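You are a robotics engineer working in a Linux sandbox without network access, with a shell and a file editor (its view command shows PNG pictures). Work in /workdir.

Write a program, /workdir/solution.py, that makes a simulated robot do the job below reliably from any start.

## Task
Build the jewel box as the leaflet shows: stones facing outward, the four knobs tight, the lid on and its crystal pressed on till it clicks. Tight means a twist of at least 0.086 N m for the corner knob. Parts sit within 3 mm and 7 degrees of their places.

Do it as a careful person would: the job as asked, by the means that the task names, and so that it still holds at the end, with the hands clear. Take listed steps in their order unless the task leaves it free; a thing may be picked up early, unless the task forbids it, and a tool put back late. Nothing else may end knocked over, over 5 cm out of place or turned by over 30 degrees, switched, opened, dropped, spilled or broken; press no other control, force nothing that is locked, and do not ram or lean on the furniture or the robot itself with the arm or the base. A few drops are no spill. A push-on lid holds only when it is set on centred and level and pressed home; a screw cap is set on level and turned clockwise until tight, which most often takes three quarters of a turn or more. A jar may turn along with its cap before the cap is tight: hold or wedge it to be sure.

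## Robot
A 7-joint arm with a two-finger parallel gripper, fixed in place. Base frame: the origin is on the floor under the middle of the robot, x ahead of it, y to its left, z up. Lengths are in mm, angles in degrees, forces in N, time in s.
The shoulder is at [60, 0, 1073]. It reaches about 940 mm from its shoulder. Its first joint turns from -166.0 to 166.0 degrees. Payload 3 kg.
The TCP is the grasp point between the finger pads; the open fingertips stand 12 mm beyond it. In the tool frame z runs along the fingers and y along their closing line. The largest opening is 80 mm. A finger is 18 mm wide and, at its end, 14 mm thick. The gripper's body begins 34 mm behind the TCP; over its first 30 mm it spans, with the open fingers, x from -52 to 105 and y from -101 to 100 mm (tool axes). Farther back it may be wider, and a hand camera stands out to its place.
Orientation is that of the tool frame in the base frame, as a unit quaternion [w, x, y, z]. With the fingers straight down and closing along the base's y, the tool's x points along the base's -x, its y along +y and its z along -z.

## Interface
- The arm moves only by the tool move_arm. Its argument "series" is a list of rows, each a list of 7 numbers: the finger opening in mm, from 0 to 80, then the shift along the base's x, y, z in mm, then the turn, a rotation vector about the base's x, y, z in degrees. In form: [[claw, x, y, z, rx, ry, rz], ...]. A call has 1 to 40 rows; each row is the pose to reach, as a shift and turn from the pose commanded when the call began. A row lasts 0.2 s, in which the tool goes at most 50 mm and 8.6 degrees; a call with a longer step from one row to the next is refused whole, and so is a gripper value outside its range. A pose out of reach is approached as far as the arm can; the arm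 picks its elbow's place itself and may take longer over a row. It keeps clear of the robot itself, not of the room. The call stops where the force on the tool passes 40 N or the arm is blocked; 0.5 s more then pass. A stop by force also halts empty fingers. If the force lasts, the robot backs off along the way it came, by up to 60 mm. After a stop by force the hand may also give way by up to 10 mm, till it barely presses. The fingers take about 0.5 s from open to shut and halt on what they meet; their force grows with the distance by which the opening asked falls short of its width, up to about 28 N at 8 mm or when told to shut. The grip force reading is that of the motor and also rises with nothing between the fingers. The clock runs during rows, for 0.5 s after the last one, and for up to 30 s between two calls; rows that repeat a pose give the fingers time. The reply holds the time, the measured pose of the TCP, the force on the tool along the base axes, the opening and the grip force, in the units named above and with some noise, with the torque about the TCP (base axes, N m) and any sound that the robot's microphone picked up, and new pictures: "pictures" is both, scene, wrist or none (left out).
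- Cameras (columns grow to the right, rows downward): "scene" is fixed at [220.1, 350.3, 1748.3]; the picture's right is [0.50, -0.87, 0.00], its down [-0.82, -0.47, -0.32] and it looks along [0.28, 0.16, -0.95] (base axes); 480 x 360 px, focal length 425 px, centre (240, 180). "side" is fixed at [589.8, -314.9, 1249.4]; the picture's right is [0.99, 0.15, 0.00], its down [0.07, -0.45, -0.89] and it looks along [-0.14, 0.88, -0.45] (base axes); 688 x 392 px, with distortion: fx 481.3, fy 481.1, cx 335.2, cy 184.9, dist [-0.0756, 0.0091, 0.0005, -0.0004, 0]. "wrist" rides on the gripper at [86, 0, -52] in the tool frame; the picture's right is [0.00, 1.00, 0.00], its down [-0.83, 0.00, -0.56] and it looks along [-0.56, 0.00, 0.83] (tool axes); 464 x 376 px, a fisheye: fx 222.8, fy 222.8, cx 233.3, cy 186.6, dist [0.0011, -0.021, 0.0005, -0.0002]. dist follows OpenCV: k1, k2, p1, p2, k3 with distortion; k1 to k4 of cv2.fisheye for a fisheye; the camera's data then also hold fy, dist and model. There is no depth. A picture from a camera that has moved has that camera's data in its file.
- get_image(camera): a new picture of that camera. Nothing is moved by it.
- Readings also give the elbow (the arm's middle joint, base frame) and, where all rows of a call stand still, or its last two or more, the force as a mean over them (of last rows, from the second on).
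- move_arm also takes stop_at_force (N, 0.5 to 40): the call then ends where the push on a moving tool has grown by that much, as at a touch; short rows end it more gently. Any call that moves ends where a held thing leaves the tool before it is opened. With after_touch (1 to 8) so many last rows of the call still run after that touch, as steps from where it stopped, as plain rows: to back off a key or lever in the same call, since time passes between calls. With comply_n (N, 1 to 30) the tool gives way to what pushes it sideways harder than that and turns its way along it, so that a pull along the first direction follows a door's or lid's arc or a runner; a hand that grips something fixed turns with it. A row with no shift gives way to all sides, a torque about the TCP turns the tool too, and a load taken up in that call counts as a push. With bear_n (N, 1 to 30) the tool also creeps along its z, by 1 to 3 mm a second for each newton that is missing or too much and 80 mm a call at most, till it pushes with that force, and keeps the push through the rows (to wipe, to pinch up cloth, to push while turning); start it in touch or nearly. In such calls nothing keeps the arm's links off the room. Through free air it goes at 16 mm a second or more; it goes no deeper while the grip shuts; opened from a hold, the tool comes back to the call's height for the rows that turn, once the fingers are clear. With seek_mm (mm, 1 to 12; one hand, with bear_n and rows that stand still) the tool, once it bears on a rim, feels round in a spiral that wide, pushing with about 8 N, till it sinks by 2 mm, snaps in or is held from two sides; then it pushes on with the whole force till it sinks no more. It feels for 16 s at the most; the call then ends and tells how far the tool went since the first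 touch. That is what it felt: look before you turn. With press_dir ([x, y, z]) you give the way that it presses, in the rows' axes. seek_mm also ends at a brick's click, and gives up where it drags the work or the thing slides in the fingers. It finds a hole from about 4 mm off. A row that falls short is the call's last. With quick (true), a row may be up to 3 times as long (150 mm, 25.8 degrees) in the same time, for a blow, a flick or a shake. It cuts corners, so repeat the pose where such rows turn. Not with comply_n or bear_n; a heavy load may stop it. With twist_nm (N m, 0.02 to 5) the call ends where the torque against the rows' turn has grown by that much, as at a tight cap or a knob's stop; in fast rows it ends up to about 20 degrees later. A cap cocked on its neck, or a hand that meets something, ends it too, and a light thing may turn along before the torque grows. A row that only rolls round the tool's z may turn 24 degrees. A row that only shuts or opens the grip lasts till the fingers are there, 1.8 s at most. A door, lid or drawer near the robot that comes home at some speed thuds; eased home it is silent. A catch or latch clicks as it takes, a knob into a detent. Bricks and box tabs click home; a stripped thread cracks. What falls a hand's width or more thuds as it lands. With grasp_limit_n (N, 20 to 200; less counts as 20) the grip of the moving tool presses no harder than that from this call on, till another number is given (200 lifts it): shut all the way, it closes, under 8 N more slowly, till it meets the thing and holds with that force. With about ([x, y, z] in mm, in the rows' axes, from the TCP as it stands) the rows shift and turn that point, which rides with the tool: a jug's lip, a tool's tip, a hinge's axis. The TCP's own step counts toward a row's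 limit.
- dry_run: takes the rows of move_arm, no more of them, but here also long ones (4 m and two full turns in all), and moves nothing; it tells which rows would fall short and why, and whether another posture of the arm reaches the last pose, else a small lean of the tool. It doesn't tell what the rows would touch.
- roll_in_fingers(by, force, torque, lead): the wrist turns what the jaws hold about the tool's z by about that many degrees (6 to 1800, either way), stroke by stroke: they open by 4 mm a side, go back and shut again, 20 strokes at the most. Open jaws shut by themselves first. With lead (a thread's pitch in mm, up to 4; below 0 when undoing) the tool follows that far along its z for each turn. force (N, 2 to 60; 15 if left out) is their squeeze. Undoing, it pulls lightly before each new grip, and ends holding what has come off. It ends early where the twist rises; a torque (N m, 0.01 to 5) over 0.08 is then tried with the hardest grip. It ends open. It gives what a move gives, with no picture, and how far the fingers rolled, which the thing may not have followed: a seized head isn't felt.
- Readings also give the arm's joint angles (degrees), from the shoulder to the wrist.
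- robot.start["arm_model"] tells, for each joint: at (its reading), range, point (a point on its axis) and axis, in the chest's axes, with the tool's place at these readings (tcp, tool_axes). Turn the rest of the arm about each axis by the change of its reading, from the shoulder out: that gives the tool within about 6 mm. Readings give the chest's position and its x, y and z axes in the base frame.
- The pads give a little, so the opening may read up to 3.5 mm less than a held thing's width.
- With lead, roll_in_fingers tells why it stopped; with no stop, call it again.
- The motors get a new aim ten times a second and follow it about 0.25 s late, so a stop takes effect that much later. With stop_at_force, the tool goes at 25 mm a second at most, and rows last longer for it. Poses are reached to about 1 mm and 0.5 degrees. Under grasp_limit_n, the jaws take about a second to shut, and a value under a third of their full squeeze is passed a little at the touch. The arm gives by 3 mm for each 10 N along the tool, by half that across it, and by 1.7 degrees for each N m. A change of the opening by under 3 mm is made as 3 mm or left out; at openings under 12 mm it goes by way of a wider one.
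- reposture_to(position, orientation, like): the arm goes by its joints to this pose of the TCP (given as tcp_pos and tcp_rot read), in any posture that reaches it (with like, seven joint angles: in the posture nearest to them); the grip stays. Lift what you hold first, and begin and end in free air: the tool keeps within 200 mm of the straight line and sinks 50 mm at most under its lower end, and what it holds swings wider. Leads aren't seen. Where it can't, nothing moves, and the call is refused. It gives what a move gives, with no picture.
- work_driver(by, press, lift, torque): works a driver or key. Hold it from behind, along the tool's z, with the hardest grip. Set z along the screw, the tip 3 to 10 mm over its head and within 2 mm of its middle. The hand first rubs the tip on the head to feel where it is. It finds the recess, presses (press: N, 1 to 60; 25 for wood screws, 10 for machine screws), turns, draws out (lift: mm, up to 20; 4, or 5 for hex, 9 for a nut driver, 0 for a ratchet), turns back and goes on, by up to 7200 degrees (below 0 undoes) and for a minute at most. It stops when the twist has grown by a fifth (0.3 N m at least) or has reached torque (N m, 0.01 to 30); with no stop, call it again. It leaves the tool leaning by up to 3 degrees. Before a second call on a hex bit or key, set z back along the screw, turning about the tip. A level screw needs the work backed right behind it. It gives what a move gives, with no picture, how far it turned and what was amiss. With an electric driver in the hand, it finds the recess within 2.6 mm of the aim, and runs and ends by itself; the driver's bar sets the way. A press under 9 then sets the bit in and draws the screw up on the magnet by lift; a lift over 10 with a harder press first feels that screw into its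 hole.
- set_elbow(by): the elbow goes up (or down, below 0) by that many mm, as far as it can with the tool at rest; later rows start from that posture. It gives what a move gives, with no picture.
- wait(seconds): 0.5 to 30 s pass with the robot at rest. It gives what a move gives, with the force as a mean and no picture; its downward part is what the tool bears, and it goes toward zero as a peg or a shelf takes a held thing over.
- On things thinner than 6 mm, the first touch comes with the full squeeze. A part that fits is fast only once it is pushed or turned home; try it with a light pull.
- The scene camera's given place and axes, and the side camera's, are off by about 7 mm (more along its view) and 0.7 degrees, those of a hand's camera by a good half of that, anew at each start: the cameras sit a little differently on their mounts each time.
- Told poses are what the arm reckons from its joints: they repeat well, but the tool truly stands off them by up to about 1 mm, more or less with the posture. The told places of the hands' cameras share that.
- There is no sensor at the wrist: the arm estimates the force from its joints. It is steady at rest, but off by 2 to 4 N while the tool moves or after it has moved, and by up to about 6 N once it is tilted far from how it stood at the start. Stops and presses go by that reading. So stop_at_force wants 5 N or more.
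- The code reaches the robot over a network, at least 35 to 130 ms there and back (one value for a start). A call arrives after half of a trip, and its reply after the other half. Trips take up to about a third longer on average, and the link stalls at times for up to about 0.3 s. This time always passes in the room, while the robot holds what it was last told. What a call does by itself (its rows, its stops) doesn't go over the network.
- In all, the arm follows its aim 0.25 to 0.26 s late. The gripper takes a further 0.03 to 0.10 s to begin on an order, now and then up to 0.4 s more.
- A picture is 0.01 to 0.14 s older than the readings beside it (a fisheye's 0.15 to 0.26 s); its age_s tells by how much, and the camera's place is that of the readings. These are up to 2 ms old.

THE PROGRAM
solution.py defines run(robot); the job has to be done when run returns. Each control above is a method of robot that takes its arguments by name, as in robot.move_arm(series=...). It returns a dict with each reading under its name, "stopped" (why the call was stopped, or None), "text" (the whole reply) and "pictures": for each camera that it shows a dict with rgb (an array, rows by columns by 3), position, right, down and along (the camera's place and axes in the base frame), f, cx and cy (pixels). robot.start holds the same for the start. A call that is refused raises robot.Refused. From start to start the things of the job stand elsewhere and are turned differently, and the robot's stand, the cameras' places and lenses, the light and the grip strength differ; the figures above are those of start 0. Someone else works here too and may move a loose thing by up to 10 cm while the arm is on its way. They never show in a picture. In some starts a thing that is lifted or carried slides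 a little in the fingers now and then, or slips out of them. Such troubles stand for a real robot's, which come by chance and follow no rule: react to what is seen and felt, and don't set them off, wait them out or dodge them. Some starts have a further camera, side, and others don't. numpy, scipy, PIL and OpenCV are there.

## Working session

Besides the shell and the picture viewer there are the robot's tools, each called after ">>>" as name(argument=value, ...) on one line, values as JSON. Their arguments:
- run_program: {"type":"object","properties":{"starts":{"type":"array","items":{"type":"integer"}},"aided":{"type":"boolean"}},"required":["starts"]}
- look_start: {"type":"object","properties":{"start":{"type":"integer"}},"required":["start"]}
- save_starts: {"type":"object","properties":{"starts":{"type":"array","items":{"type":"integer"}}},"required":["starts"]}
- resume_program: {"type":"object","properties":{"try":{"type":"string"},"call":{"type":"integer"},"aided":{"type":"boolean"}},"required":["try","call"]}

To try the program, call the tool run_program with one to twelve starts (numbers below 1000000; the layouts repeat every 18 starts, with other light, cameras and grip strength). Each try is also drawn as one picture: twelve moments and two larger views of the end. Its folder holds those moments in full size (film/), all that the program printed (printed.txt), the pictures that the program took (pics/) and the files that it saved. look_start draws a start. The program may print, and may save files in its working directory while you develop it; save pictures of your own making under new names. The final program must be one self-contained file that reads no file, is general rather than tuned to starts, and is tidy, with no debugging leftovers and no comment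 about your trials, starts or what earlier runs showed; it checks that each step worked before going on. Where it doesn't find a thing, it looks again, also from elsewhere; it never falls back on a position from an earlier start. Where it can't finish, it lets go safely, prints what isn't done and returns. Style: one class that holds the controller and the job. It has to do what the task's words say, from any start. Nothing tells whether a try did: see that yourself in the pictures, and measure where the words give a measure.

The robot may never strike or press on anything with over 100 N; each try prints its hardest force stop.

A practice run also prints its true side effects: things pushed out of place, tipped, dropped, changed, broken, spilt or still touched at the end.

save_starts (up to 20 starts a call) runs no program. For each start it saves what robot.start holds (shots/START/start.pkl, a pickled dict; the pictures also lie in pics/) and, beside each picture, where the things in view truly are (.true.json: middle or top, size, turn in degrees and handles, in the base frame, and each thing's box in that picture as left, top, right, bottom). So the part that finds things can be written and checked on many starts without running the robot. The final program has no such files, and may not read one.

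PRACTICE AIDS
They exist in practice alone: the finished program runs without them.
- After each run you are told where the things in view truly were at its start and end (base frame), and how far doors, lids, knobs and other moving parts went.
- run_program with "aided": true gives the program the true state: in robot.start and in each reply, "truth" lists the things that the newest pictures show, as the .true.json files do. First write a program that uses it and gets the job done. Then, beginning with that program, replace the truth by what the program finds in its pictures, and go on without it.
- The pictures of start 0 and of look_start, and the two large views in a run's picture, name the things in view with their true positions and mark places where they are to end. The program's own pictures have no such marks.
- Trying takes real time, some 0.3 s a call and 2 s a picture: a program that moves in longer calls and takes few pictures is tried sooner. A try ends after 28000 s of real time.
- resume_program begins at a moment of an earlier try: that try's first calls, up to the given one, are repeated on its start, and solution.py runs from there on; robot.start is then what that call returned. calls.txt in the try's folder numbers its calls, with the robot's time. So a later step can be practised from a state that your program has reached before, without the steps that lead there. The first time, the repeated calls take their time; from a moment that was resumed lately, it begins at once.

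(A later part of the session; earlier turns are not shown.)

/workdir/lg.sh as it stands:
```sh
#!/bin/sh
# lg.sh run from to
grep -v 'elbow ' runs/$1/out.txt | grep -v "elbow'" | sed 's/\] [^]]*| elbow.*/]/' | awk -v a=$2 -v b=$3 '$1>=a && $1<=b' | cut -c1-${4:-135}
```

```bash
cd /workdir && cat src/b_shapes.py
```

```text
# ---------------------------------------------------------------- shapes

def spaced(start, end, step):
    return np.linspace(start, end, 2 + int(np.linalg.norm(end - start) / step))


def lattice(*values):
    return np.stack(np.meshgrid(*values, indexing="ij"), -1).reshape(-1, len(values)).astype(float)


def corners(x, y, z):
    """Corners of a box; each argument is a (low, high) range or a width about zero."""
    return lattice(*(s if isinstance(s, tuple) else (-s / 2, s / 2) for s in (x, y, z)))


def lathe(profile, sides=16, at=(0, 0)):
    angles = np.arange(sides) * 2 * np.pi / sides
    return np.array([(at[0] + r * np.cos(a), at[1] + r * np.sin(a), z) for r, z in profile for a in angles])


def rectangle(x, y, at=(0, 0)):
    return np.array([(-x, -y), (x, -y), (x, y), (-x, y)]) / 2 + at


def solid(points, colour, outlined=True):
    """A convex body with its face planes and, for each edge, the two ends and the two face normals."""
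    hull = ConvexHull(points)
    edges = []
    for i, neighbours in enumerate(hull.neighbors):
        for k, j in enumerate(neighbours):
            a, b = hull.equations[i, :3], hull.equations[j, :3]
            if i < j and a @ b < 0.9999:
                edges.append([*points[np.delete(hull.simplices[i], k)], a, b])
    body = Record(points=points[hull.vertices], planes=np.unique(hull.equations.round(5), axis=0),
                  edges=np.array(edges), colour=colour, outlined=outlined)
    body.wire = np.unique(np.round([p for a, b, _, _ in edges for p in spaced(a, b, 6)], 1), axis=0)
    inner = lattice(*(spaced(low, high, 8) for low, high in zip(points.min(0), points.max(0))))
    body.cloud = np.vstack([body.wire, inner[depth_inside(body, inner) > -0.1]])
    return body


def rim(polygon, z, up=1, hole=False):
    """Edges round a flat face at height z (up is -1 for an underside), or round a hole in it."""
    edges = []
    for a, b in zip(polygon, np.roll(polygon, -1, axis=0)):
        wall = unit([b[1] - a[1], a[0] - b[0], 0]) * (-1 if hole else 1)
        edges.append([(*a, z), (*b, z), Z * up, wall])
    return np.array(edges, float)


def shape(solids, lines=(), step=2.5):
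    """Bodies, plus points along their edges and along further (edges, colour) lines, for fitting."""
    samples, colours = [], []
    for edges, colour in [(s.edges, s.colour) for s in solids if s.outlined] + list(lines):
        for a, b, n1, n2 in edges:
            count = max(1, round(np.linalg.norm(b - a) / step))
            for t in (np.arange(count) + 0.5) / count:
                samples.append([a + (b - a) * t, unit(b - a), n1, n2])
                colours.append(colour)
    samples = np.array(samples).reshape(-1, 4, 3)
    points = np.vstack([s.points for s in solids])
    low, high = points.min(0), points.max(0)
    return Record(solids=solids, at=samples[:, 0], along=samples[:, 1], n1=samples[:, 2], n2=samples[:, 3],
                  colours=np.array(colours, int), points=points, middle=(low + high) / 2, size=high - low,
                  radius=np.linalg.norm(high - low) / 2, cloud=np.vstack([s.cloud for s in solids]))


def depth_inside(body, points):
    """How far each point lies inside a convex body; below zero outside."""
    return -(points @ body.planes[:, :3].T + body.planes[:, 3]).max(1)


def blocks(body, points, eye):
    """Which of the sight lines from the points to the eye pass through the body."""
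    start = points @ body.planes[:, :3].T + body.planes[:, 3] + 0.15
    rate = (body.planes[:, :3] @ eye + body.planes[:, 3] + 0.15) - start
    rate = np.where(np.abs(rate) < 1e-9, 1e-9, rate)
    cross = -start / rate
    enter = np.where(rate < 0, cross, 0).max(1)
    leave = np.where(rate > 0, cross, 1).min(1)
    return enter < leave


GOLD, TEAL, PINK, PURPLE, WHITE, FELT = range(6)
RODS = [(56, 41), (-56, 41), (-56, -41), (56, -41)]
FLOOR, ROD_TOP, POST_HEIGHT, FRAME_HEIGHT = 16.5, 86.0, 56.0, 6.0
FRAME_TOP = FLOOR + POST_HEIGHT + FRAME_HEIGHT
MAT_SIZE, MAT_THICKNESS = np.array([727.0, 290.0]), 8.0
RACKS = [("long panel", -164.5, -100, 50), ("long panel", -164.5, -10, 50), ("long divider", -164.5, 80, 53),
         ("short divider", -299.5, -100, 38), ("short panel", -299.5, -10, 35), ("short panel", -299.5, 80, 35)]


def base_shape():
    bodies = [solid(corners(142, 112, (0, FLOOR)), WHITE)]
    for x, y in RODS:
        span = [tuple(sorted(np.sign(c) * np.array([2.75, p]))) for c, p in zip((x, y), (44, 37.5))]
        bodies.append(solid(corners(*span, (FLOOR, FLOOR + 6)), PINK))
        bodies.append(solid(lathe([(2.5, FLOOR + 8), (2.5, ROD_TOP - 1), (1.5, ROD_TOP)], 8, (x, y)), GOLD))
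    return shape(bodies, step=4)


def frame_shape():
    bars = [corners(132, (y - 9.75, y + 9.75), (0, FRAME_HEIGHT)) for y in (-41.25, 41.25)]
    bars += [corners((x - 9.75, x + 9.75), 102, (0, FRAME_HEIGHT)) for x in (-56.25, 56.25)]
    lines = [rim(lathe([(3.5, 0)], 8, at)[:, :2], FRAME_HEIGHT, 1, True) for at in RODS]
    for z, up in ((FRAME_HEIGHT, 1), (0, -1)):
        lines += [rim(rectangle(132, 102), z, up), rim(rectangle(93, 63), z, up, True)]
    return shape([solid(bar, GOLD, False) for bar in bars], [(line, GOLD) for line in lines], 3.5)


def post_shape():
    """The grooves are in the faces toward +x and +y."""
    ends = [(rim(rectangle(8.8, 8.8), z, up, True), GOLD) for z, up in ((POST_HEIGHT, 1), (0, -1))]
    return shape([solid(corners(20, 20, (0, POST_HEIGHT)), GOLD)], ends, 2)


def plate_shape(length, thickness, height, colour):
    """A panel or divider; a panel's stones face toward -y."""
    points = np.vstack([corners(length, thickness, (2.5, height)), corners(length - 4, 2, (0, 1))])
    return shape([solid(points, colour)])


def gem_shape(profile, colour):
    """A knob or the crystal: a faceted barrel on a gold collar."""
    radius, collar = profile[0]
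    return shape([solid(lathe(profile, 12), colour), solid(lathe([(radius, 0), (radius, collar)], 12), GOLD)], step=2)


def lid_shape(low=4.0, high=8.0, boss=21.0, cut=4.0, radius=8.8):
    plate = np.vstack([corners(100, 70 - 2 * cut, (low, high)), corners(100 - 2 * cut, 70, (low, high))])
    return shape([solid(plate, PURPLE), solid(corners(90, 60, (0, low)), PURPLE, False),
                  solid(lathe([(radius, high), (radius, boss)]), GOLD), solid(lathe([(2, boss), (2, 28)], 8), GOLD)])


def mat_shape():
    """The kit's mat, from the middle of its top, with its racks, pegs and bars."""
    fittings = [lathe([(3.5, 0), (3.5, 12)], 6, (121, y)) for y in (80, 19, -42, -103)]
    for at in [(181, y) for y in (80, 19, -42, -103)] + [(271, -72)]:
        fittings.append(lathe([(6, 0), (6, 3), (1.5, 9)], 6, at))
    fittings += [corners((x - 4, x + 4), (10, 129), (0, 12)) for x in (259, 319)]
    for _, x, y, half in RACKS:
        fittings += [corners((x + end - 6, x + end + 6), (y - 9, y + 9), (0, 13)) for end in (1 - half, half - 1)]
    bodies = [solid(corners(*MAT_SIZE, (-MAT_THICKNESS, 0)), FELT, False)]
    bodies[0].cloud = bodies[0].wire
    bodies += [solid(points, WHITE, False) for points in fittings]
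    return shape(bodies, [(rim(rectangle(*(MAT_SIZE - 8)), 0), FELT)], 12)


def leaflet_shape():
    """The sheet, from the middle of its foot, and the side walls of the wedge that it lies on."""
    walls = [np.array([(x + inset, y, z) for inset in (-3, 3) for y, z in ((0, 0), (305, 0), (76, -132))]) for x in (-209, 209)]
    return shape([solid(points, WHITE) for points in (corners(424, (0, 312), (-10, 3)), *walls)], step=50)


def hand_boxes(opening):
    """The hand as (low corner, high corner) boxes in the tool's axes."""
    half = opening / 2
    finger = [((-9, half, -7), (9, half + 14, 12)), ((-11, half + 8, -20), (11, half + 20, -5)),
              ((-11, half + 10, -34), (11, half + 28, -18))]
    other = [((a[0], -b[1], a[2]), (b[0], -a[1], b[2])) for a, b in finger]
    body = [((-22, -101, -50), (22, 101, -34)), ((-32, -101, -105), (32, 101, -50)),
            ((-52, -18, -105), (-22, 18, -42)), ((-55, -55, -300), (55, 55, -100)),
            ((30, -16, -105), (85, 16, -62)), ((82, -16, -90), (109, 16, -47))]
    return np.array(finger + other + body, float)


@functools.lru_cache
def hand_shape(opening):
    """What the wrist camera sees of the hand."""
    bodies = [corners((-22, 22), 202, (-100, -34))]
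    for side in (1, -1):
        half = side * opening / 2
        bodies.append(corners(18, (half, half + side * 14), (-7, 11.5)))
        bodies.append(np.vstack([corners(19, (half + side * 9, half + side * 16), (-7, -6)),
                                 corners(22, (half + side * 14, half + side * 28), (-36, -22))]))
    return shape([solid(points, FELT, False) for points in bodies], [(rim(rectangle(1, 1), 0), FELT)])


SHAPES = {
    "mat": mat_shape(), "leaflet": leaflet_shape(),
    "base": base_shape(), "frame": frame_shape(), "post": post_shape(), "lid": lid_shape(),
    "long panel": plate_shape(99, 4, 55, PURPLE), "short panel": plate_shape(69, 4, 55, PURPLE),
    "long divider": plate_shape(105, 3, 44, PINK), "short divider": plate_shape(75, 3, 44, PINK),
    "knob": gem_shape([(7.5, 3), (9.4, 5.5), (9.4, 14.5), (7.5, 18), (4, 20)], TEAL),
    "crystal": gem_shape([(8.5, 3), (11, 6.5), (11, 15), (8.5, 19), (4.5, 21.5)], PINK)}

GEMS = ("knob", "crystal")
PLATES = ("long panel", "short panel", "long divider", "short divider")


def make_thing(kind, T):
    """A part; once it is mounted, seat is its pose on the base and fast tells that it holds there."""
    return Record(kind=kind, shape=SHAPES[kind], pose=T, seat=None, fast=False, snags=0, turned=0, base=None)


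@functools.lru_cache(maxsize=2)
def joined_shape(seats):
    bodies = [solid(apply(np.reshape(seat, (4, 4)), body.points), body.colour, body.outlined)
              for kind, seat in seats for body in SHAPES[kind].solids]
    return shape(SHAPES["base"].solids + bodies, step=4)


def joined(base, parts):
    """The base and the parts mounted on it as one thing."""
    return Record(shape=joined_shape(tuple((part.kind, tuple(part.seat.flat)) for part in parts)), pose=base.pose)


def middle(thing):
    return apply(thing.pose, thing.shape.middle)


def top_of(thing):
    return apply(thing.pose, thing.shape.points)[:, 2].max()


def tilt(thing):
    return angle_between(thing.pose[:3, 2], Z)


def racks_for(kind, mat):
    return [mat.pose @ shift(x, y) for holds, x, y, _ in RACKS if holds == kind]


def ground(mat, points):
    """The height of the mat or the table under each point."""
    on_mat = (np.abs(apply(inverse(mat.pose), points)[..., :2]) < MAT_SIZE / 2).all(-1)
    return mat.pose[2, 3] - MAT_THICKNESS * ~on_mat
```

```bash
cd /workdir && cat src/c_with_search.py
```

```text
# ---------------------------------------------------------------- finding things

def brightness(view):
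    return np.log(view.raw.mean(2) + 0.05)


def find_mat(views):
    """The dark rectangle on the lighter table, by its outline in the views."""
    cell, best = 12, (-np.inf, None)
    xs, ys = np.arange(-500, 1300, cell), np.arange(-1100, 1100, cell)
    offsets = lattice(*[np.arange(-40, 41) * cell] * 2)
    kernels = {}
    for yaw in range(0, 180, 3):
        out = (np.abs(offsets @ turn(Z, yaw)[:2, :2]) - MAT_SIZE / 2).max(1).reshape(81, 81)
        outer, inner = (out > 0) & (out < 30), (out < 0) & (out > -30)
        kernels[yaw] = np.float32(outer / outer.sum() - inner / inner.sum())
    for z in range(600, 901, 20):
        total, count = 0, 0.2
        for view in views:
            pixels = project(view, lattice(xs, ys, [z])).reshape(len(xs), len(ys), 2)
            seen = in_picture(view, pixels)
            green = view.raw[..., 1] - view.raw[..., [0, 2]].mean(2)
            light = np.clip((brightness(view) - np.median(brightness(view))) * 2, -1, 1) * ramp(green, -0.01, 0.01)
            total, count = total + sample(light, pixels) * seen, count + seen
        for yaw, kernel in kernels.items():
            score = cv2.filter2D(np.float32(total / count), -1, kernel, borderType=cv2.BORDER_CONSTANT)
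            i, j = np.unravel_index(score.argmax(), score.shape)
            if score[i, j] > best[0]:
                best = score[i, j], flat(xs[i], ys[j], z, yaw)
    score, T = best
    return make_thing("mat", T if T[:2, 1] @ T[:2, 3] > 0 else T @ turn(Z, 180)), score


def pattern(view):
    """The small dark and light marks in a view, apart from those on the hand."""
    smooth = cv2.GaussianBlur(brightness(view), (0, 0), 2)
    marks = np.clip(smooth - cv2.GaussianBlur(smooth, (0, 0), 12), -0.4, 0.2)
    return marks * make_scene([view], []).clear[0] if view.hand else marks


def find_leaflet(views, mat):
    """The leaflet behind the mat, by its pattern of dark drawings on white."""
    drawings = [(x, y) for x in (-150, -50, 50, 150) for y in (142, 227)] + [(-150, 56), (-25, 62), (125, 62)]
    drawings += [(105, 45), (145, 45), (105, 80), (145, 80), (-25, 45)]
    gaps = [(x, y) for x in (-198, -104, -4, 96, 196) for y in (142, 227)] + [(x, 55) for x in (-195, -85, 40, 190)]
    gaps += [(-150, 98), (-75, 30), (25, 30), (65, 30), (-60, 100), (40, 100)]
    marks = apply(turn(X, 60), np.c_[drawings + gaps, np.zeros(len(drawings + gaps))])
    weights = np.r_[np.full(len(drawings), -1 / len(drawings)), np.full(len(gaps), 1 / len(gaps))]
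    places = lattice(np.arange(-360, 361, 10), np.arange(150, 331, 6), [-MAT_THICKNESS])
    yaws = np.arange(-24, 25, 3)
    points = apply(mat.pose, np.array([apply(turn(Z, yaw), marks) for yaw in yaws])[:, None] + places[:, None])
    scores = sum(sample(pattern(view), project(view, points)) @ weights for view in views)
    i, j = np.unravel_index(scores.argmax(), scores.shape)
    return make_thing("leaflet", mat.pose @ flat(*places[j], yaws[i]) @ turn(X, 60))


def settle_leaflet(leaflet, views, mat):
    """Moves the leaflet to and fro, and turns it, until the views agree best on its drawings."""
    foot = flat(*leaflet.pose[:2, 3], mat.pose[2, 3] - MAT_THICKNESS, bearing(leaflet.pose[:3, 0]))
    poses = [foot @ flat(0, y, 0, yaw) @ turn(X, 60) for y, yaw in lattice(range(-30, 31, 2), range(-7, 8))]
    sheet = lattice(range(-190, 191, 10), range(30, 270, 10), [0])
    points = np.array([apply(T, sheet) for T in poses])
    seen = np.array([sample(pattern(view), project(view, points)) for view in views])
    leaflet.pose = poses[(seen.sum(0) ** 2 - (seen ** 2).sum(0)).sum(1).argmax()]


def felt_gains(views, mat):
    """Colour gains that give the mat its usual grey-green."""
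    points = apply(mat.pose, lattice(np.arange(-340, 341, 10), np.arange(-120, 121, 10), [0]))
    colours = []
    for view in views:
        pixels = project(view, points)
        colours.append(sample(view.raw, pixels[in_picture(view, pixels) & ~hidden(view, points, [])]))
    colours = np.vstack(colours) + 0.01
    return np.array([0.92, 1, 0.95]) / np.median(colours / colours[:, 1:2], axis=0)


def lying(kind, yaw, height):
    """A part on its side, with its middle at that height over the origin."""
    return flat(0, 0, height, yaw) @ turn(Y, 90) @ shift(*-SHAPES[kind].middle)


def rests(kind):
    """Ways in which a part may rest over a point of the mat, each with the (colour, height) cuts that show it."""
    def standing(period, step, z=0):
        return [flat(0, 0, z, yaw) for yaw in range(0, period, step)]

    if kind == "post":
        return ([(T, ((GOLD, 10), (GOLD, 28), (GOLD, 44))) for T in standing(90, 30)]
                + [(lying(kind, yaw, 6), ((GOLD, 6),)) for yaw in range(0, 180, 15)])
    if kind in GEMS:
        colour = SHAPES[kind].solids[0].colour
        return [(shift(z=z - 9), ((colour, z),)) for z in (1, 9)]
    if kind in PLATES:
        colour = SHAPES[kind].solids[0].colour
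        fallen = [shift(z=2) @ T @ turn(X, 90) @ shift(*-SHAPES[kind].middle) for T in standing(180, 9)]
        return ([(T, ((colour, 18), (colour, 36))) for T in standing(180, 4)] + [(T, ((colour, 2),)) for T in fallen])
    if kind == "frame":
        return [(T, ((GOLD, z + 5),)) for z in (0, 12) for T in standing(180, 6, z)]
    cuts = ((PURPLE, 7), (GOLD, 18)) if kind == "lid" else ((PINK, 21),)
    return [(T, cuts) for T in standing(180, 6)]


def stencil(thing, colour, height, cell):
    """Weights that reward the colour within a level cut through the thing and penalise it just outside."""
    reach = int((thing.shape.radius + 12) / cell)
    steps = np.arange(-reach, reach + 1) * cell
    points = apply(inverse(thing.pose), lattice(steps, steps, [height]))
    depth = np.max([depth_inside(body, points) for body in thing.shape.solids if body.colour == colour], axis=0)
    inside = (depth > -0.5).reshape(len(steps), -1)
    gap = ndimage.distance_transform_edt(~inside) * cell
    around = (gap > cell) & (gap <= 12)
    return np.float32(inside / inside.sum() - around / around.sum())


@functools.lru_cache
def stencils(kind, cell):
    return [(T, {cut: stencil(make_thing(kind, T), *cut, cell) for cut in cuts}) for T, cuts in rests(kind)]


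def search(kind, scene, mat, near=None, span=130, count=4, cell=3.0):
    """Rough poses where the views agree on the part's colours, best first, near a point or all over the table."""
    if near is None:
        xs, ys = np.arange(-480, 560, cell), np.arange(-290, 290, cell)
    else:
        xs, ys = (c + np.arange(-span, span, cell) for c in apply(inverse(mat.pose), near)[:2])
    masks = [clear.astype(np.float32) for clear in scene.clear]

    @functools.lru_cache
    def evidence(colour, height):
        points, total, seen = apply(mat.pose, lattice(xs, ys, [height])), 0, 0.3
        for view, mask in zip(scene.views, masks):
            values = sample(np.dstack([view.maps[..., colour] * mask, mask]), project(view, points))
            total, seen = total + values[:, 0], seen + values[:, 1]
        return (total / seen).reshape(len(xs), len(ys)) ** 2

    options = stencils(kind, cell)
    scores = np.array([np.mean([cv2.filter2D(evidence(*cut), -1, kernel, borderType=cv2.BORDER_CONSTANT)
                                for cut, kernel in kernels.items()], axis=0) for _, kernels in options])
    best = scores.max(0)
    peaks = np.argwhere((best == ndimage.maximum_filter(best, 7)) & (best > 0.02))
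    peaks = sorted(peaks, key=lambda p: -best[tuple(p)])[:count]
    return [mat.pose @ shift(xs[i], ys[j]) @ options[scores[:, i, j].argmax()][0] for i, j in peaks]


def make_scene(views, known):
    """Views with, for each, the known things and the hand as it should show them, and the pixels clear of them."""
    depths, colours = zip(*(render(view, [*known, *view.hand]) for view in views))
    clear = [view.lit & ~ndimage.maximum_filter(np.isfinite(depth), 5) for view, depth in zip(views, depths)]
    return Record(views=views, known=known, depths=depths, colours=colours, clear=clear)


def likeness(thing, scene):
    """How well the thing's colours fill its outline in the views without spilling over it, from 0 to 1.

    A colour that a known thing behind it has as well tells nothing.
    """
    hit, area = 0.0, 10.0
    for view, behind, backdrop, clear in zip(scene.views, scene.depths, scene.colours, scene.clear):
        depth, colour = render(view, [thing])
        x, y, w, h = cv2.boundingRect(np.isfinite(depth).view(np.uint8))
        if w:
            window = np.s_[max(y - 6, 0):y + h + 6, max(x - 6, 0):x + w + 6]
            depth, colour, maps = depth[window], colour[window], view.maps[window]
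            shown = (depth < behind[window] + 4) & view.lit[window]
            telling = (colour != backdrop[window])[shown]
            weight = np.where(telling & (colour[shown] != WHITE), 1, 0.1)
            around = (cv2.dilate(shown.view(np.uint8), np.ones((11, 11))) > 0) & ~shown & clear[window]
            own = maps[around][:, list({body.colour for body in thing.shape.solids} - {WHITE})]
            hit += (maps[shown, colour[shown]] * telling * (depth[shown] < behind[window][shown] - 4)) @ weight
            area += weight.sum() + own.max(1, initial=0).sum()
    return float(hit / area)


def exposure(thing, scene):
    """The share of the thing that the most telling of the views shows."""
    points = apply(thing.pose, thing.shape.cloud[::3])
    return max(np.mean(in_picture(view, project(view, points)) & ~hidden(view, points, scene.known)) for view in scene.views)


def gem_poses(kind, centre):
    """A knob or crystal on its foot, its head or any facet, or leaning, each with how unlikely that is."""
    ways = [(0, 360, 0), (180, 360, 0), (90, 15, 0), (118, 20, 0.005), (150, 30, 0.015), (55, 30, 0.007), (25, 45, 0.04)]
    return [(flat(*centre, yaw) @ turn(Y, lean) @ shift(*-SHAPES[kind].middle), doubt)
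            for lean, step, doubt in ways for yaw in range(0, 360, step)]


LEVEL, ANY_WAY = (9, 9, 0.01, 0.01, 0.01, 9), (9, 9, 9, 4, 4, 9)


def levelled(T):
    """The pose after the least turn that brings one of its axes upright."""
    return aligned(T, max(np.vstack([np.eye(3), -np.eye(3)]), key=lambda axis: T[2, :3] @ axis), Z)


def rested(kind, T, mat):
    """The nearest pose in which the part rests level on the mat, the table or the base, or the frame on its bars."""
    form = SHAPES[kind]
    T = levelled(T @ shift(*form.middle)) @ shift(*-form.middle)
    above = apply(T, form.points)[:, 2].min() - ground(mat, apply(T, form.middle))
    if kind != "base" and mat.base and (np.abs(apply(inverse(mat.base.pose) @ T, form.middle)[:2]) < (68, 53)).all():
        above -= FLOOR + 6 * (np.abs(apply(inverse(mat.base.pose) @ T, form.middle)[:2]) < (46, 38)).all()
    return shift(z=(12 if kind == "frame" and above > 6 else 0) - above) @ T


def best_of(things):
    return max(things, key=lambda thing: thing.score, default=None)


def scored(kind, T, scene, freedom=None, reaches=(7, 5, 4, 3, 2, 2), doubt=0.0):
    """The part fitted to a scene's views from a rough pose, with its likeness less the doubt as score."""
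    thing = make_thing(kind, T)
    if freedom:
        fit(thing, scene.views, scene.known, freedom, reaches)
    thing.score, thing.doubt = likeness(thing, scene) - doubt, doubt
    return thing


def refined(kind, T, scene, mat):
    """The part's most likely pose near a rough one; resting level counts as likelier than leaning."""
    if kind in GEMS:
        thing = scored(kind, T, scene, (9, 9, 9, 0.01, 0.01, 0.01))
        for _ in range(2):
            ways = [scored(kind, U, scene, doubt=doubt) for U, doubt in gem_poses(kind, middle(thing))]
            ways.sort(key=lambda way: -way.score)
            thing = best_of([scored(kind, way.pose, scene, (3, 3, 3, 0.01, 0.01, 3), (3, 2, 2), way.doubt)
                             for way in ways[:4]])
        return thing
    yaws = {"post": (0, 30, 60), "base": (0, 90)}.get(kind, (0,))
    starts = [T @ turn(Z, yaw) for yaw in yaws] if abs(T[2, 2]) > 0.9 else [T]
    level = best_of([scored(kind, rested(kind, U, mat), scene, LEVEL) for U in starts])
    perched = [raised(level.pose, by) for by in (6, 13) if kind in PLATES]
    return best_of([level, *(scored(kind, U, scene, ANY_WAY, doubt=0.025) for U in (level.pose, T, *perched))])


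def locate(kind, guesses, scene, mat):
    """The part at the best of the guessed poses, or None where the views show none like it."""
    best = best_of([refined(kind, T, scene, mat) for T in guesses])
    return best if best and best.score > 0.25 else None


def facing(scene, thing, points, normal):
    """The views that face some points of the thing unhindered, each with the pixels of those points."""
    points, normal = apply(thing.pose, points), thing.pose[:3, :3] @ normal
    for view in scene.views:
        pixels = project(view, points)
        seen = in_picture(view, pixels) & ~hidden(view, points, scene.known)
        if unit(view.eye[:3, 3] - points.mean(0)) @ normal > 0.2 and seen.mean() > 0.7:
            yield view, pixels


def groove_turn(post, scene):
    """By how much to turn an upright post's pose so that its grooves lie toward +x and +y; None if unclear."""
    notches = []
    for yaw in range(0, 360, 90):
        points = apply(flat(0, 0, POST_HEIGHT, yaw), lattice([7.2, 8.4], [-6.2, 0, 6.2], [0]))
        contrasts = []
        for view, pixels in facing(scene, post, points, Z):
            left, centre, right = sample(view.rgb, pixels).reshape(2, 3, 3).mean(0)
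            change = min(np.linalg.norm(centre - left), np.linalg.norm(centre - right))
            contrasts.append(change / (np.linalg.norm(left + right) / 2 + 0.05))
        notches.append(np.mean(contrasts or [0]))
    pairs = np.array(notches) + np.roll(notches, -1)
    return 90 * pairs.argmax() if np.diff(np.sort(pairs))[-1] > 0.1 else None


def stones_turn(panel, scene):
    """By how much to turn a panel's pose so that its pink middle stone faces -y; None if unclear."""
    votes = [-side * (sample(view.maps, pixels)[:, PINK].mean() - 0.25) for side in (-1, 1)
             for view, pixels in facing(scene, panel, lattice([-4, 0, 4], [3 * side], [25, 28, 31]), side * Y)]
    return 180 * (sum(votes) < 0) if abs(sum(votes)) > 0.2 else None


def notch_side(divider, scene):
    """The direction from a divider's foot to its head as its notch shows it; zero if unclear."""
    height, votes = divider.shape.size[2], []
    for side in (-1, 1):
        points = lattice([-6, 0, 6], [1.5 * side], [6, 10, 14, height - 14, height - 10, height - 6])
        for view, pixels in facing(scene, divider, points, side * Y):
            left, centre, right = sample(view.rgb, pixels).reshape(3, 2, 3, 3).mean(2)
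            foot, head = np.linalg.norm((left + right) / 2 - centre, axis=1)
            votes.append((head - foot) / (head + foot + 0.05) * (1 if "long" in divider.kind else -1))
    return divider.pose[:3, 2] * np.sign(sum(votes)) * (abs(sum(votes)) > 0.3)
```

```bash
cd /workdir && sh lg.sh 019_start1813 0 900 200 | head -80; ls runs/019_start1813 runs/019_start1813/film; cat dev.py | head -70; cat t35.py
```

```text
  58 seen base True 0.62 moved 33 at [291.7 550.4 752.3] tilt 0 
 101 seen base True 0.58 moved 25 at [294.2 548.3 752.3] tilt 0 
 151 seen base True 0.67 moved 36 at [263.9 517.7 752.3] tilt 0 
 196 seen base True 0.63 moved 25 at [251.5 522.  752.3] tilt 0 
 215 SETBACK the base is not to be found [213.  470.9 929.9] [  63.9    1.2    8.5  143.2  -12.5   27.9 -135. ]  27.9, -135.0]
 260 seen base True 0.69 moved 13 at [258.  523.3 754.1] tilt 0 
 260 mount [-1.   5.   4.2 -0.2 -0.4  0.1] base at [259.5 522.3 791. ] tilt 0 parts 18 t 328 
 260 shut in post 
 307 seen post True 0.90 moved 1 at [403.7 607.3 750. ] tilt 90 
 307 regrasp inf 90.00 None 0 
 307 == post:0 t 354 
 322 seen post True 0.78 moved 1 at [152.5 525.5 776. ] tilt 0 
 322 plan 1.44 
 324 pre 0.93 1.00 [-0.1  0.1  1.1] 
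 328 shut 20.10 20 0.01 
 332 grip 0.00 0.91 0.91 
 332 base 0.95 0.79 0.62 [-0.2  0.1 -0. ] 
 339 lower 0.69 [ 0.2  0.  -0.3] [-0.3  0.   1.3] 
 350 base 0.88 0.70 0.59 [ 0.4 -0.   0.1] 
 350 verify 0.45 [ 0.5  0.4  0.7  0.1 -0.1 -1.2] 
 350 == post:1 t 391 
 361 seen post True 0.79 moved 0 at [277.6 401.8 776. ] tilt 0 
 361 plan 0.21 
 367 pre 0.93 1.00 [-0.3  0.1  0.1] 
 371 shut 20.10 20 0.01 
 376 grip 0.00 0.93 0.93 
 376 base 0.94 0.80 0.62 [-0.1 -0.3  0.1] 
 384 lower 0.39 [ 0.1  0.5 -0. ] [ 2.  -1.2  0.7] 
 394 base 0.87 0.70 0.56 [0.3 0.1 0. ] 
 394 verify 0.80 [-1.8 -0.5  0.7 -0.5  0.8  3.8] 
 394 == post:2 t 441 
 412 seen post True 0.74 moved 1 at [276.8 712.2 768.7] tilt 0 
 412 plan 0.20 
 421 pre 0.80 1.00 [-0.2 -0.   0.3] 
 425 shut 20.10 20 -0.09 
 430 grip 1.00 0.86 0.87 
 430 base 0.91 0.75 0.59 [-0.5  0.1  0.1] 
 437 lower 0.82 [ 0.  -0.1  0.2] [ 1.2 -2.   0.6] 
 448 base 0.85 0.70 0.55 [ 0.5  0.2 -0. ] 
 448 verify 0.68 [-0.  -0.3  1.6 -0.1  0.1 -0.3] 
 448 == post:3 t 486 
 460 seen post True 0.89 moved 0 at [403.7 607.4 750. ] tilt 90 
 460 SETBACK there is no way to take the post [383.8 572.7 820. ] [ 88.9  44.  -31.5 100.4  31.6  44.6  46.1]  44.6, 46.1]
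 463 == post:3 t 495 
 472 seen post True 0.91 moved 0 at [403.8 607.5 750. ] tilt 90 
 472 regrasp 49.86 90.00 [27. 27.] 8 
 477 pre 0.81 1.00 [-0.4 -0.1 -0.1] 
 480 shut 20.10 20.00 -0.26 
 503 seen post True 0.86 moved 1 at [324.5 611.4 758. ] tilt 90 
 503 regrasp 46.23 90.00 [14. 14.] 56 
 513 pre 0.90 1.00 [ 0.5  0.3 -0.1] 
 516 shut 20.10 20.00 -0.11 
 532 seen post True 0.85 moved 1 at [324.9 612.5 758. ] tilt 90 
 532 regrasp 46.23 90.00 [14. 14.] 54 
 541 pre 0.91 1.00 [0.3 0.1 0. ] 
 544 shut 20.10 20.00 0.19 
 560 seen post True 0.86 moved 0 at [325.  611.5 758. ] tilt 90 
 560 regrasp 46.23 90.00 [14. 14.] 59 
 569 pre 0.90 1.00 [0.6 0.3 0. ] 
 573 shut 20.10 20.00 0.09 
 588 seen post True 0.86 moved 0 at [325.5 612.7 758. ] tilt 90 
 588 regrasp 46.23 90.00 [14. 14.] 54 
 597 pre 0.91 1.00 [ 0.5 -0.1  0.1] 
 601 shut 20.10 20.00 -0.51 
 616 seen post True 0.87 moved 0 at [324.8 612.2 758. ] tilt 90 
 616 regrasp 46.23 90.00 [14. 14.] 53 
 625 pre 0.91 1.00 [0.2 0.  0.2] 
 628 shut 20.10 20.00 -0.51 
 638 SETBACK the post does not come to stand [315.  603.1 803. ] [69.3 45.7 -4.5 89.1 11.3 58.5 20.3] 58.5, 20.3]
 640 == post:3 t 686 
 646 seen post True 0.86 moved 0 at [325.3 611.7 758. ] tilt 90 
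 646 regrasp 46.23 90.00 [14. 14.] 53 
 656 pre 0.90 1.00 [0.4 0.2 0. ] 
 659 shut 20.10 20.00 -0.51 
 674 seen post True 0.85 moved 1 at [324.7 611.7 758. ] tilt 90 
 674 regrasp 46.23 90.00 [14. 14.] 59 
 684 pre 0.90 1.00 [ 0.2  0.4 -0.1] 
 688 shut 20.10 20.00 0.39 
 702 seen post True 0.86 moved 0 at [325.2 612.1 758. ] tilt 90 
 702 regrasp 46.23 90.00 [14. 14.] 53 
runs/019_start1813:
calls.txt
film
film.png
log.pkl
out.txt
pics
printed.txt
solution.py
states.pkl

runs/019_start1813/film:
00_0s.png
01_44s.png
02_84s.png
03_127s.png
04_193s.png
05_294s.png
06_460s.png
07_635s.png
08_836s.png
09_979s.png
10_1145s.png
11_1331s.png
import glob,pickle,sys,os
for f in sorted(glob.glob('/workdir/src/*.py')): exec(compile(open(f).read(),f,'exec'))
np.set_printoptions(precision=2,suppress=True,linewidth=150)
def draw(view,things,sc=3,crop=None,res=True,label=''):
    im=cv2.resize((np.clip(view.rgb,0,1)*255).astype(np.uint8)[:,:,::-1],None,fx=sc,fy=sc,interpolation=cv2.INTER_CUBIC)
    for t in things:
        e=visible_edges(view,t,[o for o in things if o is not t])
        for p,o in zip(e.pixels,e.outline):
            cv2.circle(im,tuple(int(round(c*16)) for c in (p+.5)*sc-.5),12,(0,255,0) if o else (255,255,0),-1,cv2.LINE_AA,4)
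    if crop is not None:
        c,r=crop; c=project(view,np.array(c,float)) if len(c)==3 else np.array(c)
        im=cv2.getRectSubPix(im,(int(2*r*sc),int(2*r*sc)),tuple(map(float,np.clip(c,0,np.array(view.size)-1)*sc)))
    cv2.putText(im,label,(3,12),0,.45,(0,255,255),1)
    return im
def grid(ims,cols,out='/workdir/v/a.png'):
    h=max(i.shape[0] for i in ims); w=max(i.shape[1] for i in ims)
    ims=[cv2.copyMakeBorder(i,0,h-i.shape[0],0,w-i.shape[1],0) for i in ims]
    while len(ims)%cols: ims.append(np.zeros_like(ims[0]))
    cv2.imwrite(out,np.vstack([np.hstack(ims[i:i+cols]) for i in range(0,len(ims),cols)]))
def ortho(view,T,xr,yr,z,sc):
    xs=np.arange(xr[0],xr[1],1/sc); ys=np.arange(yr[1],yr[0],-1/sc)
    P=np.stack([*np.meshgrid(xs,ys),np.full((len(ys),len(xs)),z)],-1)
    return (np.clip(sample(view.rgb,project(view,apply(T,P))),0,1)*255).astype(np.uint8)[:,:,::-1].copy()
def show(T): return np.r_[T[:3,3],bearing(T[:3,0]),angle_between(T[:3,2],Z)]
def tune(builder,params,T,views,others=(),free=(9,9,.01,.01,.01,9),steps=(1,.5,.25,.12),reach=3):
    params=dict(params); th=Record(shape=builder(**params),pose=T)
    def score(p):
        t=Record(shape=builder(**p),pose=th.pose); w=np.concatenate([edge_equations(v,t,others,reach)[3] for v in views]); return w.mean()
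    for st in steps:
        fit(th,views,others,free,(4,3,2,2)); best=score(params)
        for k in params:
            for sg in (1,-1):
                for _ in range(8):
                    p=dict(params); p[k]+=sg*st; s=score(p)
                    if s>best: best,params=s,p
                    else: break
        th.shape=builder(**params)
    print({k:round(v,2) for k,v in params.items()},round(best,3),show(th.pose)); return th

import json,time
def truth0(i):
    T={}
    for f in glob.glob(f'/workdir/shots/{i}/pics/*.true.json'):
        for t in json.load(open(f))['things']: T[(t['name'],tuple(t['centre']))]=t
    return list(T.values())
def true_mat(i):
    f=[t for t in truth0(i) if t['name']=='top frame'][0]
    return flat(*f['centre'][:2],748,f['yaw'])@shift(-289,-69.5,0)
def wrist_view(l,m=np.eye(4),gains=np.ones(3)):
    v=develop(make_view(l['pic']),gains); v.eye=v.told@m
    v.tool=pose(l['p'],Rotation.from_quat(np.roll(l['q'],-1)).as_matrix())
    v.hand=[Record(shape=hand_shape(l['opening']),pose=v.eye@inverse(m)@inverse(v.told)@v.tool)]
    return v

KIND={'marble base':'base','corner post':'post','top frame':'frame','jewel box lid':'lid','corner knob':'knob'}
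def versus(t,truth):
    c=[u for u in truth if KIND.get(u['name'],u['name'])==t.kind]
    if not c: return None
    u=min(c,key=lambda u:np.linalg.norm(middle(t)-u['centre']))
    if np.linalg.norm(middle(t)-u['centre'])>40: return None
    return np.r_[middle(t)-u['centre'],wrap(bearing(t.pose[:3,0])-u['yaw'],{'post':90,'knob':.001}.get(t.kind,180)),tilt(t),u['tilt']]
def falsecol(v):
    pal=np.float32([(0,200,255),(255,255,0),(160,100,255),(255,0,120),(120,120,120),(0,50,0),(0,0,0)])
    return np.clip(v.maps[...,:7]@pal[:v.maps.shape[2]],0,255).astype(np.uint8)
def rgb8(v,g=1): return (np.clip(v.rgb*g,0,1)*255).astype(np.uint8)[:,:,::-1].copy()
def logged(run,name=None):
    L=pickle.load(open(glob.glob(f'/workdir/runs/{run}*/log.pkl')[0],'rb'))
    return [l for l in L if name is None or l['name']==name]
def lview(l):
    v=develop(make_view(l['pic']),l['gains']); v.eye=v.told@l['mount']
from dev import *
class B(Builder):
    def note(s,*w): s.w=w
def states():
    done={}
    for f in sorted(glob.glob('runs/01[678]*/states.pkl'))[::-1]:
        n=int(f.split('start')[1].split('/')[0]); S=pickle.load(open(f,'rb'))
        if n not in done and S: done[n]=S
    return done
def make(s,n):
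    st=pickle.load(open(f'shots/{n}/start.pkl','rb')); b=B(Record(start=st)); b.arm=s['arm']
    b.mat=make_thing('mat',s['mat']); b.leaflet=make_thing('leaflet',s['leaflet'])
    for k,T,seat,fast in s['parts']: p=make_thing(k,T); p.seat=seat; b.parts.append(p)
    b.base=b.mat.base=b.parts[0]; return b
def first_plan(b,p,seat):
    if tilt(p)<20 and b.plan_install(p,b.base.pose@seat): return 'I'
    if b.plan_regrasp(p): return 'R%.0f'%b.w[1]
    if hasattr(b,'tight'):
        b.tight=True
        if b.plan_regrasp(p): return 'T%.0f'%b.w[1]
if __name__=='__main__':
    D=states(); rng=np.random.default_rng(int(sys.argv[1])); N=int(sys.argv[2]); fails=0; t0=time.time(); tight=0
    for trial in range(N):
        n=int(rng.choice(sorted(D))); kind=str(rng.choice(['crystal','knob','post']))
        b=make(D[n][0],n); p=[q for q in b.parts if q.kind==kind][0]
        tree=cKDTree(make_world(b.mat,b.others(p)).cloud); own=None
        while True:
            at=apply(b.mat.pose,[rng.uniform(-140,400),rng.uniform(130,220) if sys.argv[3]=='back' else rng.uniform(-185,200),0])
            lean=float(rng.choice([0,0,90] if kind=='post' else [0,0,90,118]))
            T=flat(*at,rng.uniform(0,360))@turn(Y,lean)@shift(*-SHAPES[kind].middle)
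            pts=apply(T,p.shape.points); g=ground(b.mat,pts)
            if np.ptp(g)>0: continue
            p.pose=raised(T,g[0]-pts[:,2].min()); q=apply(inverse(b.leaflet.pose),middle(p))
            if q[2]<0 and abs(q[0])<225: continue
            if tree.query(apply(p.pose,p.shape.cloud))[0].min()>8: break
        r=first_plan(b,p,[s for k,s in STEPS if k==kind][0])
        tight+=bool(r and r[0]=='T')
        if not r or r[0]=='T':
            fails+=not r; near=min(b.others(p),key=lambda t:cKDTree(apply(t.pose,t.shape.cloud)).query(middle(p))[0])
            print(r,n,kind,lean,'mat',apply(inverse(b.mat.pose),middle(p))[:2].round(),'leaf',q.round(),'r%.0f'%np.hypot(*(middle(p)[:2]-[60,0])),near.kind,'%.0f'%cKDTree(apply(near.pose,near.shape.cloud)).query(middle(p))[0],flush=True)
    print(fails,'tight',tight,'of',N,time.time()-t0)
```

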